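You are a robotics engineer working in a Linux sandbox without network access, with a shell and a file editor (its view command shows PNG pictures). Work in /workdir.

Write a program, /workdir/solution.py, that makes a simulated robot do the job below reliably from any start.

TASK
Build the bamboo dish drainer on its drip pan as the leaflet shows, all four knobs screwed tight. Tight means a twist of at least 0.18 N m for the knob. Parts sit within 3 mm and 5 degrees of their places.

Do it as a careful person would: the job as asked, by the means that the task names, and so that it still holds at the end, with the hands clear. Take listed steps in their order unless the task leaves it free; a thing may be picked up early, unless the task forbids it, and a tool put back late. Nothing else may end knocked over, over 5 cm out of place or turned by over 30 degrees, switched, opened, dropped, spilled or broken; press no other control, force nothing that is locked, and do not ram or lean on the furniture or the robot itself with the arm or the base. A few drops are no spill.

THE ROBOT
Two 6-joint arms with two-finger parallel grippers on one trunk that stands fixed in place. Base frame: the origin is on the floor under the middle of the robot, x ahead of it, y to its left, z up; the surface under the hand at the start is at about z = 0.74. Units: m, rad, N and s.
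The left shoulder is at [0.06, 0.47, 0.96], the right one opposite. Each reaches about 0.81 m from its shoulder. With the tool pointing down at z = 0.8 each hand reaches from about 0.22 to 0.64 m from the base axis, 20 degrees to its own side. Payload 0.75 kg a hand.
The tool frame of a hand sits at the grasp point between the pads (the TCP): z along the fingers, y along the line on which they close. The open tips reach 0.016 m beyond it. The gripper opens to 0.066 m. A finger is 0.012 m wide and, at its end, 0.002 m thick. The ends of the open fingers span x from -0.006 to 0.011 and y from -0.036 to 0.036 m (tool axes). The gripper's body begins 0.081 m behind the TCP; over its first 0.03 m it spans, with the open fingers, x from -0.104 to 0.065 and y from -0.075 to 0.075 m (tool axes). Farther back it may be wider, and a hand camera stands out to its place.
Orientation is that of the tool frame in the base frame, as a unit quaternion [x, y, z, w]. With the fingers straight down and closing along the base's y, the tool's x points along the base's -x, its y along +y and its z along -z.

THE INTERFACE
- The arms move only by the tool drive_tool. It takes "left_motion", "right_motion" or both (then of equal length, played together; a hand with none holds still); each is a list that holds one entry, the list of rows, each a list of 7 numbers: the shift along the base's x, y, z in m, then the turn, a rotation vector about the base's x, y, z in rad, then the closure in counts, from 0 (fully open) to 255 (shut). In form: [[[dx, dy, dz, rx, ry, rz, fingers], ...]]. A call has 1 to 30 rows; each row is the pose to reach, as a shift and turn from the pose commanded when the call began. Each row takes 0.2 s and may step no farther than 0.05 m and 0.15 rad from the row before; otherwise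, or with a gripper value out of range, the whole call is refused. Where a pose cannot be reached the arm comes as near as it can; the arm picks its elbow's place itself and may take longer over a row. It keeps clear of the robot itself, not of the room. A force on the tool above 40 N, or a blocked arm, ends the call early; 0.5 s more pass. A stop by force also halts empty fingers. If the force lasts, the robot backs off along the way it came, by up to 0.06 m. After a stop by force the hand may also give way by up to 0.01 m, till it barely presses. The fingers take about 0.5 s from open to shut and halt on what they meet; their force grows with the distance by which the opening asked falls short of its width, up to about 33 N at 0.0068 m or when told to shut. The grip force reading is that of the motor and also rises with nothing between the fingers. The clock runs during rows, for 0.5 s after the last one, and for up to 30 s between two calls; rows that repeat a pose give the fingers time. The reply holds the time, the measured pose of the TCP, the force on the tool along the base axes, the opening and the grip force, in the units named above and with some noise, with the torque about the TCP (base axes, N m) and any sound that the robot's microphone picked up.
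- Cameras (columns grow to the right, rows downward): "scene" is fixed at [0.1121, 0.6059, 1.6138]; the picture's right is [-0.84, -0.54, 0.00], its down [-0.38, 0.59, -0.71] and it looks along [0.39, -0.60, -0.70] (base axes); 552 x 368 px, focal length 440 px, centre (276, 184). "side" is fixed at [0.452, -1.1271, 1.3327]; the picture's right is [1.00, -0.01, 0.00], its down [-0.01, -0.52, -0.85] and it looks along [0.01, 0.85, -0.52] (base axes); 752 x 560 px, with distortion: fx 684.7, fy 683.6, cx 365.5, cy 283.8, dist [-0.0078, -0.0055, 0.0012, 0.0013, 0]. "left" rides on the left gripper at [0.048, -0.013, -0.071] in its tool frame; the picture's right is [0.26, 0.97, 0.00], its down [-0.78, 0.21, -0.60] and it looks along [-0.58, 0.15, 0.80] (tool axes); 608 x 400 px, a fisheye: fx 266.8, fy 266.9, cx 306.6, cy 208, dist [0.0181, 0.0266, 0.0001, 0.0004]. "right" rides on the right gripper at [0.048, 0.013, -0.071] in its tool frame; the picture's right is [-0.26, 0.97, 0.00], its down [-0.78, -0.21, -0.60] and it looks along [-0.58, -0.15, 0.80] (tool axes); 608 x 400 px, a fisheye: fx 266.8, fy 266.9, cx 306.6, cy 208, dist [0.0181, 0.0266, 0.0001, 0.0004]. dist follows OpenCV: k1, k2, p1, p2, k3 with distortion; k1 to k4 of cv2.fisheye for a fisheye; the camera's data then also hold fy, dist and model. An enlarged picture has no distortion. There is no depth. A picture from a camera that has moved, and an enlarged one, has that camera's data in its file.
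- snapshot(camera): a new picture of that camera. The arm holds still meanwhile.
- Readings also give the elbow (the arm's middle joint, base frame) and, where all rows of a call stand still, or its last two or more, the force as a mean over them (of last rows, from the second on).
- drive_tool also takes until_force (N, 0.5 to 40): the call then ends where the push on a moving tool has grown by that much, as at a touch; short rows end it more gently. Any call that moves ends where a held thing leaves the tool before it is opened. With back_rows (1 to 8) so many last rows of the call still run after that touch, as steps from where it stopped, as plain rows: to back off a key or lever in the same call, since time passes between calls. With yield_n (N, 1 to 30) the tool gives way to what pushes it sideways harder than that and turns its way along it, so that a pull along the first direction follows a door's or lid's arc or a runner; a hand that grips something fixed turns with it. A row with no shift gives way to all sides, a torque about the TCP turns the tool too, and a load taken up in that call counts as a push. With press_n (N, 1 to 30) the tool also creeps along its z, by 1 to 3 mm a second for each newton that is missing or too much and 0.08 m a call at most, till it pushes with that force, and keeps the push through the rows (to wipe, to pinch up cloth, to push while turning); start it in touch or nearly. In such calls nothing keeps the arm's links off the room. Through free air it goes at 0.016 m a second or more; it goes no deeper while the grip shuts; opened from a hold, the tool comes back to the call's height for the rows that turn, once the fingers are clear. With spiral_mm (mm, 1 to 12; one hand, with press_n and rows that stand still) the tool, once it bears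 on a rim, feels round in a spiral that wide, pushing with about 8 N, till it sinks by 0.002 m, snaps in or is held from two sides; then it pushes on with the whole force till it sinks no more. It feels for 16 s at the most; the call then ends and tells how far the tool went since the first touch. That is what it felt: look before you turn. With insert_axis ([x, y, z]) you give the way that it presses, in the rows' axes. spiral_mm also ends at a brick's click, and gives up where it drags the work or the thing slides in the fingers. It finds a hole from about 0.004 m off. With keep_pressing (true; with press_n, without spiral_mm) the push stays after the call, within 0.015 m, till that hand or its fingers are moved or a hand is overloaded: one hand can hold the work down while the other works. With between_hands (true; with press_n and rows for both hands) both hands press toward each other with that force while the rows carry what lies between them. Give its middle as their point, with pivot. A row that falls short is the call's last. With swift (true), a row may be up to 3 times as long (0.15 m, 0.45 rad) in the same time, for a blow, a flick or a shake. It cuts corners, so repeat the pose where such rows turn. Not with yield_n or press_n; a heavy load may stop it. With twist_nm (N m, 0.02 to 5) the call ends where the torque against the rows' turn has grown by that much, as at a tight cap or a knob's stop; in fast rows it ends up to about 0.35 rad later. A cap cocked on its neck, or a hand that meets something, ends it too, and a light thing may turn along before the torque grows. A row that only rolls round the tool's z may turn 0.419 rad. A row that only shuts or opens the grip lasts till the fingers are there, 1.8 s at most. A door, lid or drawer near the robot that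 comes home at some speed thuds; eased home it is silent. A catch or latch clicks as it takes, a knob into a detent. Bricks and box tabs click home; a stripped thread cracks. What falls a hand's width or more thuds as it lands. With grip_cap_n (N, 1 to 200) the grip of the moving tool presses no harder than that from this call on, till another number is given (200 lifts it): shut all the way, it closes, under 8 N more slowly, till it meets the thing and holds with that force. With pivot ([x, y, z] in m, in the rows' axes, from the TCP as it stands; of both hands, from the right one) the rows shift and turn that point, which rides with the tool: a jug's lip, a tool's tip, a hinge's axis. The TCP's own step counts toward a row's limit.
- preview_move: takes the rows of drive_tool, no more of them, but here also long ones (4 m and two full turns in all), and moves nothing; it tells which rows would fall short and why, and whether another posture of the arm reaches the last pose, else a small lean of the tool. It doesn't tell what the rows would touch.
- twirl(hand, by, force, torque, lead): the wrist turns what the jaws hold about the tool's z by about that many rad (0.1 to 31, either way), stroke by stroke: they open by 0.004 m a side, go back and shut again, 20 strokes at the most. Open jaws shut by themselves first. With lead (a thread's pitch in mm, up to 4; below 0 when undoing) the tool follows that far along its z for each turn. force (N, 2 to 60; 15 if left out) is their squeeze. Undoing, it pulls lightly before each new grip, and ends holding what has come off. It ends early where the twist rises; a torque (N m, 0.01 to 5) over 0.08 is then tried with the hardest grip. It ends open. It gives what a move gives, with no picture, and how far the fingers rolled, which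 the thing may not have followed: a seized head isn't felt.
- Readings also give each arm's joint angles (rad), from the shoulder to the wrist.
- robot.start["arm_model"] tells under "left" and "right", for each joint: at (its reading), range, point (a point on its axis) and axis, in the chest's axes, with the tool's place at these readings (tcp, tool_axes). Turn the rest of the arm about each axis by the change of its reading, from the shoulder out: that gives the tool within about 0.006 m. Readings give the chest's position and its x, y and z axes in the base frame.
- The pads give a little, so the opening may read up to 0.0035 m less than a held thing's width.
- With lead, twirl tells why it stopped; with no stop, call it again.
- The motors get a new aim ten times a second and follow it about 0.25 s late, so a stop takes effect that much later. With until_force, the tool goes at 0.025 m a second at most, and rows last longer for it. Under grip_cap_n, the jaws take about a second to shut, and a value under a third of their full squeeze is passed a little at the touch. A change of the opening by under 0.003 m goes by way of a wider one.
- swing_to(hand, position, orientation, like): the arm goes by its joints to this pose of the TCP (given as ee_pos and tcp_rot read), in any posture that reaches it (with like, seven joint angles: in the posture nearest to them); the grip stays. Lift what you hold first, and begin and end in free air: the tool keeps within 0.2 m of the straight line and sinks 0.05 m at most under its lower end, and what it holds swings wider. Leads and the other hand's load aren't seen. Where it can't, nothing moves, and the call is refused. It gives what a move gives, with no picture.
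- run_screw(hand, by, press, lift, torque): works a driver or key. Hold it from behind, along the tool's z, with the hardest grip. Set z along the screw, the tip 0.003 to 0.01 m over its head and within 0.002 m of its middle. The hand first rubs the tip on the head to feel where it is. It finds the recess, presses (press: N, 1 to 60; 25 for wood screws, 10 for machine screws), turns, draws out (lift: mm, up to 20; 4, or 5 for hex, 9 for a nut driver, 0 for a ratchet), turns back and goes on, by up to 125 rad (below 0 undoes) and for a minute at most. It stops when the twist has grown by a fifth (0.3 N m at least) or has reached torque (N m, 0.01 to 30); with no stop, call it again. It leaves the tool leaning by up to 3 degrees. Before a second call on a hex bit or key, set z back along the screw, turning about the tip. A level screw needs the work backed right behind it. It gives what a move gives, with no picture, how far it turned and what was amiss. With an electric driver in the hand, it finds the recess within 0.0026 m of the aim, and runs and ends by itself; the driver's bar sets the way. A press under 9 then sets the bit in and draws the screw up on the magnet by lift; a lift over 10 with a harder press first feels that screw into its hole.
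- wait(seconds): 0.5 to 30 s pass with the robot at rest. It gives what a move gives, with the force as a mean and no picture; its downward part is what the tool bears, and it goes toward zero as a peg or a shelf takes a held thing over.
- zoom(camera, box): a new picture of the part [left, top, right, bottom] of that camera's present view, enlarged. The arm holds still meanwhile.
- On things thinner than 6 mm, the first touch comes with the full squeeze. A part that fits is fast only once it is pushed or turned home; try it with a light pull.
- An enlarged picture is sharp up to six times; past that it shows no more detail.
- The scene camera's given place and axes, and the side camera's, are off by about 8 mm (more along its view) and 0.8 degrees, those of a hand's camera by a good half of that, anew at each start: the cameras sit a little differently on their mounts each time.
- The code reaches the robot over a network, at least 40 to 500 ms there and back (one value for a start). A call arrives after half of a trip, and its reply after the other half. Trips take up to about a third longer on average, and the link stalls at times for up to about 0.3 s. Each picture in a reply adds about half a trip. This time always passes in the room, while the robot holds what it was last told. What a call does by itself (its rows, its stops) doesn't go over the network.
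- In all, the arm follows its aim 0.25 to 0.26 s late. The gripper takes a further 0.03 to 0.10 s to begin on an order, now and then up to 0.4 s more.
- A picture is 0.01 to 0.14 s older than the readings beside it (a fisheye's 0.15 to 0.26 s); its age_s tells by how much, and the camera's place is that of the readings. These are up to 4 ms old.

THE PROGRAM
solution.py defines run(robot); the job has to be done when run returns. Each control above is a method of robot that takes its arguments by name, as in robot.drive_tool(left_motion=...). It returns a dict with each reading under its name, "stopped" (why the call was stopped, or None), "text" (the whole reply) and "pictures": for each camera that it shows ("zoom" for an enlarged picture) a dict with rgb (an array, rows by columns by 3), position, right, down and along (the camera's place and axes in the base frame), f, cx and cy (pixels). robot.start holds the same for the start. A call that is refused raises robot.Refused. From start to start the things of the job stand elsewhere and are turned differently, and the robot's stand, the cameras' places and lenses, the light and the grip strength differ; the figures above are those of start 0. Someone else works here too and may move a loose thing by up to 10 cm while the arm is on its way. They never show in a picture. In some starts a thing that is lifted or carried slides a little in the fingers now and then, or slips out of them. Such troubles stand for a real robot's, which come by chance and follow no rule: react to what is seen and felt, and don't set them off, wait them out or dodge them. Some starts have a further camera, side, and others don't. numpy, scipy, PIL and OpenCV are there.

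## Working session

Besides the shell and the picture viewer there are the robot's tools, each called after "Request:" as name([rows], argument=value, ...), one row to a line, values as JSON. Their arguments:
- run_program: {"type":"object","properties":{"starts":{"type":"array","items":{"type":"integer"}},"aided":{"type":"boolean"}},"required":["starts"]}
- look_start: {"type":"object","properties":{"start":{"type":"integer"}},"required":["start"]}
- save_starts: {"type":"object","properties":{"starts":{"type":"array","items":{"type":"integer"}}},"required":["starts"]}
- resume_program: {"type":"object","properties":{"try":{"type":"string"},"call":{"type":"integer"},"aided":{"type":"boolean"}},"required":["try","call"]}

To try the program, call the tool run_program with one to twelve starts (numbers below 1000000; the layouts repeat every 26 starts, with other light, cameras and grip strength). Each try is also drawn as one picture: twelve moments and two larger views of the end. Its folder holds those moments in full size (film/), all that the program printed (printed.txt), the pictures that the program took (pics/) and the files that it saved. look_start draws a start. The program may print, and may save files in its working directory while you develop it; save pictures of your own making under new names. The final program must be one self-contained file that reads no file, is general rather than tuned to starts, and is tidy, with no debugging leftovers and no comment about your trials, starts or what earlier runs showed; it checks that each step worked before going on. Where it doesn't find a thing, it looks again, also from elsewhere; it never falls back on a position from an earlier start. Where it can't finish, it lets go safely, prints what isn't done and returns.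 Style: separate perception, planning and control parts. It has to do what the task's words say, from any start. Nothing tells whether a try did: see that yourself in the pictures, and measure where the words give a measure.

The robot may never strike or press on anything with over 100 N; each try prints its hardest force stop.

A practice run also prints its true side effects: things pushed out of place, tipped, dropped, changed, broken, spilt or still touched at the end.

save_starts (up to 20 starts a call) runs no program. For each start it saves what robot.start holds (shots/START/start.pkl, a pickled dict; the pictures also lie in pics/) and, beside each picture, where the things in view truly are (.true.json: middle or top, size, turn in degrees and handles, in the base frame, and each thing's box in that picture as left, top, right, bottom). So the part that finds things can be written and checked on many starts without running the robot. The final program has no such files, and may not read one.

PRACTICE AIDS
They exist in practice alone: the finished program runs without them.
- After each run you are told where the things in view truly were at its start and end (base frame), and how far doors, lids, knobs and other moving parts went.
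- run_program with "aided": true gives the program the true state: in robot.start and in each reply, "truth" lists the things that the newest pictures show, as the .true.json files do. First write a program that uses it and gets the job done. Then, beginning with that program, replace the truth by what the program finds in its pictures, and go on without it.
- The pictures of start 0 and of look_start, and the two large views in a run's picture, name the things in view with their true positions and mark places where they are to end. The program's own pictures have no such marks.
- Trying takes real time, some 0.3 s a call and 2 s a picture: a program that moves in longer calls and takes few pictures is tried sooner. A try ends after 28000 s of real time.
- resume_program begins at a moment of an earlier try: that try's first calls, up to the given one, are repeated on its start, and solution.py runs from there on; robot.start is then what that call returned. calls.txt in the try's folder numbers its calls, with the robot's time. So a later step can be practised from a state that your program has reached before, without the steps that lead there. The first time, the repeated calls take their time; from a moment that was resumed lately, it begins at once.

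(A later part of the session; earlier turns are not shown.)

```bash
cd /workdir && tail -c +28900 src/d_perception.py; cat dev/base.py dev/tools.py dev/s1.py dev/ed.py; cat solution.py
```

```text
   camera = view.pose()
        pixel, depth = view.project(point, camera)
        ray = (point - camera[:3, 3])[None]
        if depth > 0 and view.contains(pixel) and cast(view.robot_solids(), camera[:3, 3], ray)[0][0] > 1:
            rated.append((unit(ray)[0, 2], view))
    return [view for _, view in sorted(rated, key=lambda item: item[0])[:count]]


def find_parts(scene, views, parts, least=0.55):
    """Looks in the views for those of the parts whose place is unknown, and returns the ones found."""
    missing = [part for part in parts if part.local is None]
    if not missing:
        return []
    chart = Chart(views, scene.solids())
    leads = []
    for kind in dict.fromkeys(part.kind for part in missing):
        count = sum(part.kind is kind for part in missing) + 2
        materials = {"block": ("block", "bamboo"), "rail": ("rail", "knob", "block"), "knob": ("rail", "knob")}.get(
            kind.material, (kind.material,))
        rest = kind.rests[0]
        leads += [(score, kind, rest, frame) for score, frame in chart.candidates(kind, rest, materials, count, least)]
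    found = []
    for _, kind, rest, frame in sorted(leads, key=lambda lead: (lead[1] is KNOB, -lead[0])):
        part = next((part for part in missing if part.kind is kind and part.local is None), None)
        middle = transform(frame @ rest, kind.middle)
        if part is None or cast(scene.solids(), middle + Z, -Z[None])[0][0] < 1:
            continue
        witnesses = best_views(views, middle, 2)
        spins = (0, np.pi) if kind in (FRAME, BLOCK) else (0,)
        trials = [try_pose(scene, part, frame @ turn(Z, spin) @ rest, witnesses) for spin in spins]
        score, frame = max(trials, key=lambda trial: trial[0])
        TRACE("lead", kind.name, _, middle, [trial[0] for trial in trials])
        if score > 0.6:
            scene.put(part, None, frame, lying(0.02, 0.1))
            found.append(part)
    return found and found + find_parts(scene, views, missing, least)


def map_alone(scene, views):
    """Learns one arm's errors from its own views, one by one; returns the kinds and places it saw."""
    for view in views:
        for part, evidence in scene.observe([view], reaches=(24, 10, 5)).items():
            if evidence.refutes and part.parent is None:
                scene.lose(part)
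        if find_parts(scene, [view], scene.parts):
            scene.observe([view], reaches=(10, 5))
    loose = [part for part in scene.located() if part.parent is None]
    seen = [(part.kind, complex(*part.middle()[:2])) for part in loose]
    for part in loose:
        scene.lose(part)
    return seen


def calibrate(scene, views):
    """Learns the arms' errors and finds the parts, from views of both hands; tells whether that worked.

    Each hand first makes a map of its own, since the two disagree by centimetres until their
    errors are known. The maps are laid over each other, then all views are fitted together.
    """
    first, second = (map_alone(scene, [view for view in views if view.linkage is linkage])
                     for linkage in scene.linkages)
    pairs = np.array([(a, b) for kind, a in first for other, b in second if kind is other and abs(a - b) < 0.09])
    if len(pairs) < 3:
        return False
    gaps = pairs[:, 0] - pairs[:, 1]
    agree = abs(gaps - gaps[:, None]) < 0.012
    pairs = pairs[agree[agree.sum(1).argmax()]]
    means = pairs.mean(0)
    yaw = np.angle(((pairs[:, 0] - means[0]) * np.conj(pairs[:, 1] - means[1])).sum() + 1e-3)
    linkage = scene.linkages[1]
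    shoulder = complex(*linkage.base()[:2, 3])
    move = means[0] + (shoulder - means[1]) * np.exp(1j * yaw) - shoulder
    linkage.errors[[0, 6, 7]] += yaw, move.real, move.imag
    find_parts(scene, views, scene.parts)
    scene.start_afresh()
    offset = np.zeros(len(scene.covariance))
    for linkage in scene.linkages:
        offset[linkage.slots] = linkage.errors
    evidence = scene.observe(views, reaches=(14, 8, 4), offset=offset)
    late = find_parts(scene, views, scene.parts)
    if late:
        evidence.update(scene.observe(views, late, reaches=(8, 4)))
    TRACE("calibrated", evidence)
    return len(evidence) > 10 and np.mean([item.share for item in evidence.values()]) > 0.7
import numpy as np, cv2, pickle, time, os
from scipy.spatial.transform import Rotation as Rot
np.set_printoptions(precision=4,suppress=True,linewidth=170)
SH={'left':np.array([.06,.47,.96]),'right':np.array([.06,-.47,.96])}
def rv(v): return Rot.from_rotvec(v).as_matrix()
def logR(R): return Rot.from_matrix(R).as_rotvec()
def Rx(a): return rv([a,0,0])
def Ry(a): return rv([0,a,0])
def Rz(a): return rv([0,0,a])
def pose(R=np.eye(3),p=(0,0,0)):
    T=np.eye(4);T[:3,:3]=R;T[:3,3]=p;return T
def inv(T): return pose(T[:3,:3].T,-T[:3,:3].T@T[:3,3])
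def app(T,p): return np.asarray(p)@T[:3,:3].T+T[:3,3]
DOWN=Ry(np.pi)
TOOL=.1997
def chain(h,q):
    R1=Rz(q[0]);R2=R1@Ry(q[1]);e=SH[h]+R2@[.06,0,.3];R3=R2@Ry(q[2]);w=e+R3@[0,0,.3]
    R4=R3@Rz(q[3]);R5=R4@Ry(q[4]);R6=R5@Rz(q[5])
    return pose(R6,w+R6@[0,0,TOOL]),np.array([SH[h],SH[h],e,w,w,w]),np.array([R1[:,2],R2[:,1],R3[:,1],R4[:,2],R5[:,1],R6[:,2]])
def fk(h,q): return chain(h,q)[0]
def ik(h,T):
    w=T[:3,3]-TOOL*T[:3,2]-SH[h];a=np.arctan2(w[1],w[0]);r=np.hypot(*w[:2]);d=np.hypot(r,w[2])
    L1=np.hypot(.06,.3);o=np.arctan2(.06,.3)
    c=(d*d-L1*L1-.09)/(2*L1*.3)
    if abs(c)>1: return None
    b=np.arccos(c);s=np.arctan2(r,w[2])-np.arctan2(.3*np.sin(b),L1+.3*np.cos(b))
    M=(Rz(a)@Ry(s+b)).T@T[:3,:3]
    return np.array([a,s-o,b+o,np.arctan2(M[1,2],M[0,2]),np.arccos(np.clip(M[2,2],-1,1)),np.arctan2(M[2,1],-M[2,0])])
def jq(h,r):
    q=np.array(r[h+'_joint angles'])[[0,1,3,4,5,6]]
    return q*([-1,1,1,-1,1,-1] if h=='left' else 1)
def rpose(h,r): return pose(Rot.from_quat(r[h+'_tcp_rot']).as_matrix(),r[h+'_ee_pos'])
def campose(p):
    u,_,v=np.linalg.svd(np.array([p['right'],p['down'],p['along']]).T);return pose(u@v,p['position'])
def toolR(yaw=0,tilt=0,az=0):
    """fingers lean by tilt toward azimuth az"""
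    return rv(np.array([np.sin(az),-np.cos(az),0])*tilt)@Rz(yaw)@DOWN
class Bot:
    def __init__(s,robot):
        s.robot=robot;s.last=robot.start;s.log=[('start',{},robot.start)];s.g={'left':0,'right':0};s.n=0
    def call(s,name,**k):
        t=time.time();r=getattr(s.robot,name)(**k);r['real']=time.time()-t;s.n+=1
        if 'time' in r: s.last=r
        s.log.append((name,k,r));return r
    def T(s,h): return rpose(h,s.last)
    def swing(s,h,p,R):
        q=ik(h,pose(R,p));k={}
        if q is not None:
            q=q*([-1,1,1,-1,1,-1] if h=='left' else 1);k['like']=[float(x) for x in np.insert(q,2,0)]
        return s.call('swing_to',hand=h,position=[float(x) for x in p],orientation=[float(x) for x in Rot.from_matrix(R).as_quat()],**k)
    def rows(s,h,rows,**k):
        rows=[[float(x) for x in r[:6]]+[int(r[6]) if len(r)>6 else s.g[h]] for r in rows];s.g[h]=rows[-1][6]
        return s.call('drive_tool',**{h+'_motion':[rows]},**k)
    def shift(s,h,d,w=(0,0,0),step=.03,hold=0,**k):
        v=np.r_[d,w];n=int(max(1,np.ceil(np.linalg.norm(d)/step),np.ceil(np.linalg.norm(w)/.12)))
        return s.rows(h,[v*min(1,(i+1)/n) for i in range(n+hold)],**k)
    def go(s,h,p,R=None,**k):
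        T=s.T(h);return s.shift(h,np.array(p)-T[:3,3],np.zeros(3) if R is None else logR(R@T[:3,:3].T),**k)
    def grip(s,h,g,n=2,**k): return s.rows(h,[[0]*6+[g]]*n,**k)
    def zoom(s,c,box): return s.call('zoom',camera=c,box=[int(b) for b in box])
    def snap(s,c): return s.call('snapshot',camera=c)
    def zoomat(s,c,P,half):
        p=s.robot.start['pictures'][c];x=app(inv(campose(p)),P);u=p['f']*x[:2]/x[2]+[p['cx'],p['cy']];r=p['f']*half/x[2]
        return s.zoom(c,[u[0]-r,u[1]-r*.7,u[0]+r,u[1]+r*.7])
    def show(s,h,tag=''):
        r=s.last;ex=[l for l in r['text'].split('\n') if not l.startswith(('left_','right_','chest','time','left joints','right joints'))]
        print(s.n,tag,r['time'],r[h+'_ee_pos'],r[h+'_tcp_rot'],r[h+'_force'],r[h+'_torque'],r[h+'_finger_gap'],r[h+'_grasp_force'],r['stopped'],ex)
    def save(s): pickle.dump(s.log,open('log.pkl','wb'))
def fish(p,x):
    r=np.hypot(x[0],x[1]);t=np.arctan2(r,x[2]);k=p['dist'];d=t*(1+k[0]*t**2+k[1]*t**4+k[2]*t**6+k[3]*t**8)
    return np.array([p['f']*d*x[0]/r+p['cx'],p['fy']*d*x[1]/r+p['cy']])
def handzoom(b,h,P,half):
    s=b.robot.start;p=s['pictures'][h];C=b.T(h)@inv(rpose(h,s))@campose(p);x=app(inv(C),P);u=fish(p,x);r=p['f']*half/np.linalg.norm(x)
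    return b.zoom(h,[max(0,u[0]-r),max(0,u[1]-r),min(608,u[0]+r),min(400,u[1]+r)])
def jac(h,q):
    T,P,A=chain(h,q);return np.vstack([np.cross(A,T[:3,3]-P).T,A.T])
class JBot(Bot):
    def __init__(s,robot): super().__init__(robot);s.qc={}
    def swingq(s,h,q):
        T=fk(h,q);s.swing(h,T[:3,3],T[:3,:3]);s.qc[h]=np.array(q)
    def qrows(s,h,Q,g=None,**k):
        T0=fk(h,s.qc[h]);rows=[]
        for q in Q:
            T=fk(h,q);rows.append(np.r_[T[:3,3]-T0[:3,3],logR(T[:3,:3]@T0[:3,:3].T),s.g[h] if g is None else g])
        r=s.rows(h,rows,**k);s.qc[h]=np.array(Q[-1]);r['qc']=s.qc[h];return r
    def q(s,h): return ik(h,s.T(h))
import sys,os;os.environ['OMP_NUM_THREADS']='1';os.environ['OPENBLAS_NUM_THREADS']='1';sys.path[:0]=['/workdir/dev','/workdir']
import lib,pickle,json,glob,time
from lib import *
from PIL import Image
from mont import montage
np.set_printoptions(precision=3,suppress=True,linewidth=170)
def rgb(v): return np.clip(cv2.transform(v.colours,np.linalg.inv(FEATURES)),0,255).astype(np.uint8)
def draw(o,sc=1):
    im=cv2.resize(rgb(o.view),None,fx=sc,fy=sc)
    for p,m,h in zip(o.pixels,o.matched,o.hidden):
        cv2.circle(im,tuple(np.round(((p+.5)*sc-.5)*16).astype(int)),11,(0,0,255) if h else (0,255,0) if m else (255,0,0),-1,cv2.LINE_AA,4)
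    return im
def chartim(c):
    col=np.array([(90,80,70),(255,255,0),(255,0,0),(255,0,255),(255,140,0),(0,200,255),(0,255,0),(0,0,0)])
    return ((c.shares@col)*c.seen[:,None]).reshape(c.shape+(3,)).astype(np.uint8)[::-1,::-1].copy()
def compare(scene,truth):
    E=[]
    for t in truth:
        c=[p for p in scene.located() if p.kind.name==t['name']]
        if c: E.append(min((p.middle()-t['centre'] for p in c),key=length))
    E=np.array(E)*1e3;return 'mean %s maxdev %.1f'%(E.mean(0).round(1),length(E-E.mean(0)).max())
def load_survey(run):
    o,tr=pickle.load(open(run+'/out.pkl','rb'));L={'right':Linkage('right',[.06,-.47,.96]),'left':Linkage('left',[.06,.47,.96])};V=[]
    for l in L.values(): l.joints=l.read_joints(pose(rotation(Y*np.pi),[.33,l.side*.5,1]))
    for (h,*_),f in zip(o,sorted(glob.glob(run+'/pics/*_zoom.png'))):
        p=json.load(open(f[:-3]+'json'));p['rgb']=np.array(Image.open(f).convert('RGB'));V.append(View(p,L[h],L['left' if h=='right' else 'right']))
    for l in L.values():
        W=[v for v in V if v.linkage is l];c=table_colour(W)
        for v in W: v.balance(c)
    return Scene(list(L.values())),V,tr
from tools import *
last={}
def tr_(tag,*a):
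    last[tag]=a
    if tag=='calibrated': last['final']=last['fit']
    if tag=='lead' and len(sys.argv)==2: print('  ',a[0],round(float(a[1]),2),a[2][:2],np.array(a[3]))
lib.TRACE=tr_
for n in sys.argv[1:]:
    s,V,tr=load_survey('/workdir/runs/010_start'+n);t=time.time();ok=calibrate(s,V);ev=last['calibrated'][0]
    print(n,'t %.1f'%(time.time()-t),'missing',[str(p) for p in s.parts if not p.located],compare(s,tr),'shares',' '.join('%d'%(e.share*100) for e in ev.values()))
    pickle.dump(s.save(),open('/workdir/runs/010_start%s/scene.pkl'%n,'wb'))
if len(sys.argv)==2:
    for l in s.linkages: print((l.errors*1e3).round(1));print((np.sqrt(np.diag(s.covariance))[l.slots]*1e3).round(1))
    montage([draw(o) for o in last['final'][0]][:6],3,'/workdir/pics/m1.png');Image.fromarray(chartim(Chart(V))).save('/workdir/pics/m2.png')
def sub(f,a,b,n=1):
    import glob
    f=glob.glob('/workdir/src/*'+f+'*.py')[0] if '/' not in f else f;s=open(f).read()
    assert s.count(a)>=1,('missing',a[:70]);assert n==0 or s.count(a)==n,('count',s.count(a),a[:70]);open(f,'w').write(s.replace(a,b))
def between(f,a,b,new):
    """replace from a up to (not including) b; b=None: to the end"""
    import glob
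    f=glob.glob('/workdir/src/*'+f+'*.py')[0] if '/' not in f else f;s=open(f).read();assert s.count(a)==1,(s.count(a),a)
    i=s.index(a);j=len(s) if b is None else s.index(b,i+len(a));open(f,'w').write(s[:i]+new+s[j:])
import sys; sys.path.insert(0,'/workdir/dev')
from base import *
def run(robot):
    b=JBot(robot);h='right'
    b.swingq('left',ik('left',pose(DOWN,[.33,.6,1.0])))
    for yaw,g in((0,0),(np.pi/2,0),(np.pi/2,215),(-np.pi/2,215)):
        b.swingq(h,ik(h,pose(toolR(yaw,.6,np.pi/2),[.45,-.5,1.0]) if 0 else pose(toolR(yaw,.45,-np.pi/2),[.45,-.5,.95])));b.grip(h,g);b.zoomat('side',app(b.T(h),[0,0,-.1]),.21)
    b.save()
```

View /workdir/start0/pics/000_side.png

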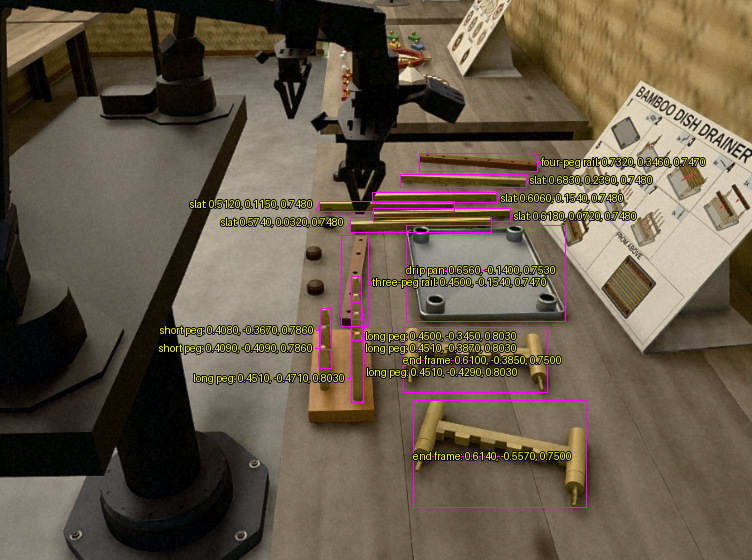

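```bash
cd /workdir && ls pics runs | head -80; cat layouts.py; cat mont.py last.sh
```

```text
pics:
lay1.png
lay2.png
m1.png
m2.png
m3.png

runs:
001_start0
004_start0
005_start0
005_start21
005_start3
006_start0
007_start0
008_start0
008_start21
009_start0
010_start0
010_start1
010_start2
010_start21
010_start22
010_start3
010_start4
010_start5
010_start6
010_start7
010_start8
010_start9
011_start0
import json,glob,sys,numpy as np,cv2
from mont import montage
def truth(i):
    T={}
    for f in glob.glob(f'shots/{i}/pics/*.true.json'):
        for t in json.load(open(f))['things']:
            T[(t['name'],tuple(t['centre']))]=t
    return list(T.values())
if __name__=='__main__':
    ims=[];ids=[int(a) for a in sys.argv[1:]]
    for i in ids:
        im=np.full((380,560,3),255,np.uint8)
        P=lambda x,y:(int(280-y*360),int(370-x*360))
        for s in (.47,-.47):
            cv2.circle(im,P(.06,s),4,(0,0,0),-1)
            for r in (.6,.7): cv2.circle(im,P(.06,s),int(r*360),(180,180,180),1)
        for t in truth(i):
            c=np.array(t['centre'][:2]);a=np.radians(t['yaw']);sz=t['size']
            l,w=(sz[2],sz[1]) if t['tilt']>45 else sz[:2]
            u=np.array([np.cos(a),np.sin(a)]);v=np.array([-u[1],u[0]])
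            pts=np.array([P(*(c+u*l/2*p+v*w/2*q)) for p,q in((1,1),(1,-1),(-1,-1),(-1,1))])
            col={'slat':(200,150,0),'four-peg rail':(255,0,0),'three-peg rail':(0,0,255)}.get(t['name'],(0,120,0))
            cv2.polylines(im,[pts],True,col,1)
            if t['name']=='end frame': cv2.line(im,P(*c),P(*(c+u*.08)),col,1)
            if t['name'] in('drip pan','end frame') : print(i,t['name'],t['centre'],t['yaw'],t['size'],end=' | ')
        print(sorted(set((t['name'],tuple(t['size'])) for t in truth(i) if t['name'] not in ('drip pan','end frame','slat','four-peg rail','three-peg rail','long peg','short peg'))))
        ims.append(im)
    montage(ims,3,'pics/m1.png',1,ids)
import sys
from PIL import Image, ImageDraw
def montage(ims, cols, out, scale=1.0, labels=None):
    ims=[Image.open(i).convert('RGB') if isinstance(i,str) else (i if isinstance(i,Image.Image) else Image.fromarray(i)) for i in ims]
    w=max(i.width for i in ims); h=max(i.height for i in ims)
    rows=(len(ims)+cols-1)//cols
    m=Image.new('RGB',(w*cols,h*rows))
    for k,i in enumerate(ims):
        m.paste(i,((k%cols)*w,(k//cols)*h))
        if labels: ImageDraw.Draw(m).text(((k%cols)*w+3,(k//cols)*h+3),str(labels[k]),fill=(0,255,255))
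    if scale!=1: m=m.resize((int(m.width*scale),int(m.height*scale)),Image.LANCZOS)
    m.save(out)
if __name__=='__main__':
    import os
    montage(sys.argv[4:],int(sys.argv[2]),sys.argv[1],float(sys.argv[3]),[os.path.basename(a) for a in sys.argv[4:]])
#!/bin/bash
ls -d /workdir/runs/*/ | sort | tail -${1:-1}
```

View /workdir/pics/lay1.png

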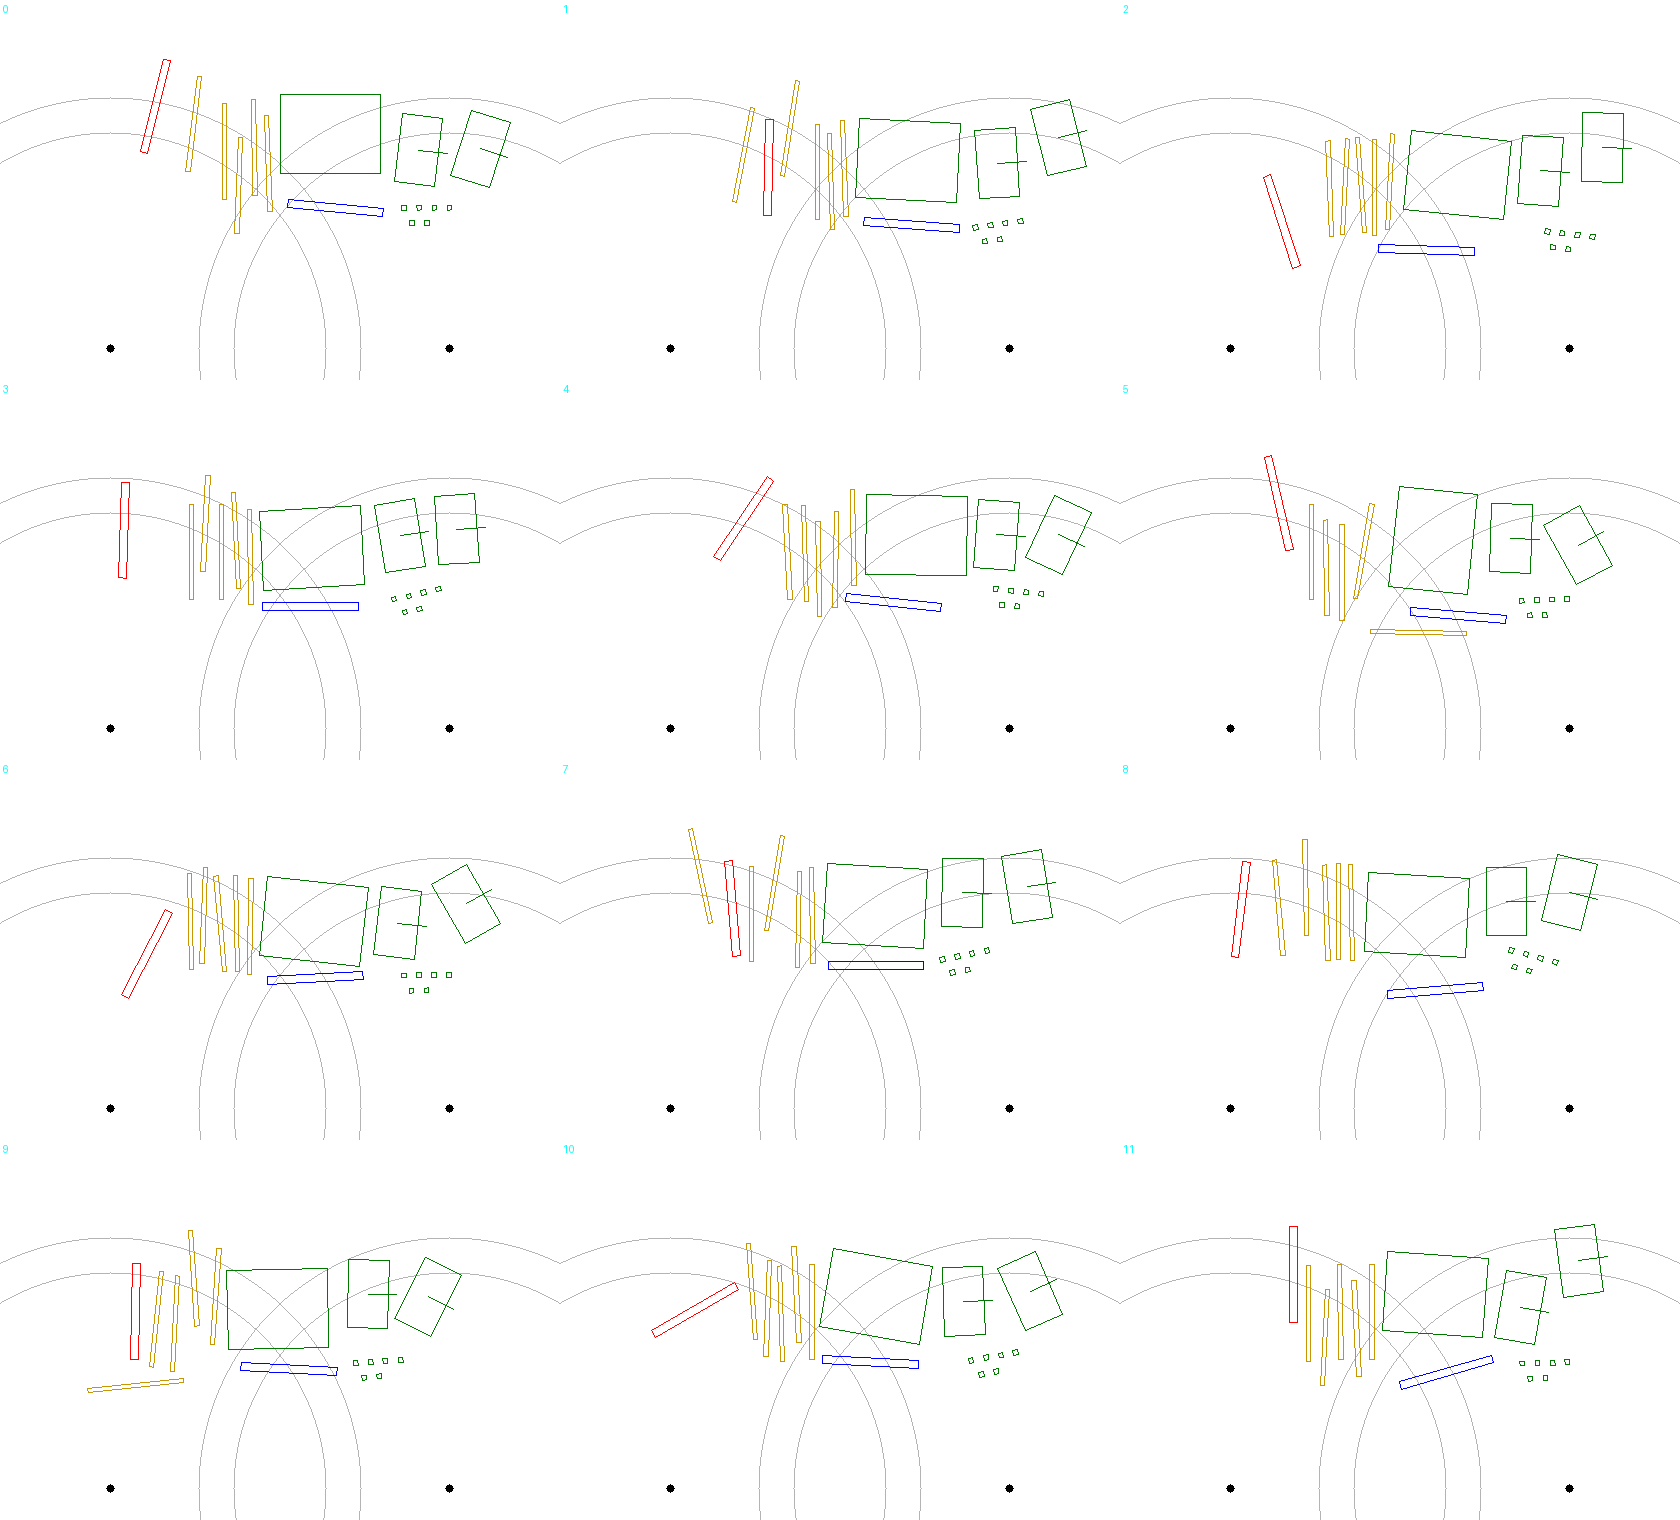

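```bash
cd /workdir && ls runs/001_start0/pics runs/004_start0/pics | head -50; cat shots/0/pics/*scene.true.json | head -c 2500; ls shots
```

```text
runs/001_start0/pics:
000_left.json
000_left.png
000_right.json
000_right.png
000_scene.json
000_scene.png
000_side.json
000_side.png
001_zoom.json
001_zoom.png
002_zoom.json
002_zoom.png
003_zoom.json
003_zoom.png
004_zoom.json
004_zoom.png
005_zoom.json
005_zoom.png
006_zoom.json
006_zoom.png
007_zoom.json
007_zoom.png
008_zoom.json
008_zoom.png
010_zoom.json
010_zoom.png

runs/004_start0/pics:
000_left.json
000_left.png
000_right.json
000_right.png
000_scene.json
000_scene.png
000_side.json
000_side.png
042_right.json
042_right.png
043_zoom.json
043_zoom.png
044_zoom.json
044_zoom.png
045_zoom.json
045_zoom.png
046_zoom.json
046_zoom.png
049_right.json
049_right.png
052_right.json
{"time_s": 0.0, "things": [{"name": "drip pan", "centre": [0.656, -0.14, 0.753], "size": [0.28, 0.22, 0.026], "yaw": -90.0, "tilt": 0, "foot_top_z": [0.74, 0.766], "box": [196, 137, 308, 224]}, {"name": "end frame", "centre": [0.61, -0.385, 0.75], "size": [0.02, 0.19, 0.113], "yaw": -97.0, "tilt": 90, "foot_top_z": [0.74, 0.76], "box": [278, 117, 313, 144]}, {"name": "end frame", "centre": [0.614, -0.557, 0.75], "size": [0.02, 0.19, 0.113], "yaw": -108.0, "tilt": 90, "foot_top_z": [0.74, 0.76], "box": [306, 92, 368, 127]}, {"name": "slat", "centre": [0.574, 0.032, 0.748], "size": [0.266, 0.012, 0.016], "yaw": 2.0, "tilt": 0, "foot_top_z": [0.74, 0.756], "box": [201, 205, 291, 253]}, {"name": "slat", "centre": [0.618, 0.072, 0.748], "size": [0.266, 0.012, 0.016], "yaw": 1.0, "tilt": 0, "foot_top_z": [0.74, 0.756], "box": [178, 207, 267, 257]}, {"name": "slat", "centre": [0.512, 0.115, 0.748], "size": [0.266, 0.012, 0.016], "yaw": -2.0, "tilt":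 0, "foot_top_z": [0.74, 0.756], "box": [201, 233, 293, 293]}, {"name": "slat", "centre": [0.606, 0.154, 0.748], "size": [0.266, 0.012, 0.016], "yaw": 0.0, "tilt": 0, "foot_top_z": [0.74, 0.756], "box": [160, 229, 251, 285]}, {"name": "slat", "centre": [0.683, 0.239, 0.748], "size": [0.266, 0.012, 0.016], "yaw": -7.0, "tilt": 0, "foot_top_z": [0.74, 0.756], "box": [118, 234, 196, 301]}, {"name": "four-peg rail", "centre": [0.732, 0.346, 0.747], "size": [0.266, 0.022, 0.014], "yaw": 166.0, "tilt": 0, "foot_top_z": [0.74, 0.754], "box": [73, 250, 141, 335]}, {"name": "long peg", "centre": [0.45, -0.345, 0.803], "size": [0.013, 0.013, 0.113], "yaw": -89.0, "tilt": 0, "foot_top_z": [0.747, 0.86]}, {"name": "long peg", "centre": [0.451, -0.387, 0.803], "size": [0.013, 0.013, 0.113], "yaw": -89.0, "tilt": 0, "foot_top_z": [0.747, 0.86], "box": [362, 124, 367, 133]}, {"name": "long peg", "centre": [0.451, -0.429, 0.803], "size": [0.013, 0.013, 0.113], "yaw": -89.0, "tilt": 0, "foot_top_z": [0.747, 0.86], "box": [366, 116, 373, 138]}, {"name": "long peg", "centre": [0.451, -0.471, 0.803], "size": [0.013, 0.013, 0.113], "yaw": -89.0, "tilt": 0, "foot_top_z": [0.747, 0.86], "box": [370, 109, 378, 138]}, {"name": "three-peg rail", "centre": [0.45, -0.154, 0.747], "size": [0.266, 0.022, 0.014], "yaw": -95.0, "tilt": 0, "foot_top_z": [0.74, 0.754], "box": [289, 192, 332, 237]}, {"name": "short peg", "centre": [0.408, -0.367, 0.786], "size": [0.013, 0.013, 0.078], "yaw": -89.0, "tilt": 0, "foot_top_z": [0.747, 0.825], "box": [371, 10
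1
10
11
12
13
14
15
16
17
18
19
2
20
21
22
23
24
25
26
27
3
31
4
5
52
57
6
7
8
9
```

```bash
cd /workdir && python3 mont.py pics/m1.png 3 0.75 runs/001_start0/pics/00[1-6]_zoom.png
```

```text
(no output)
```

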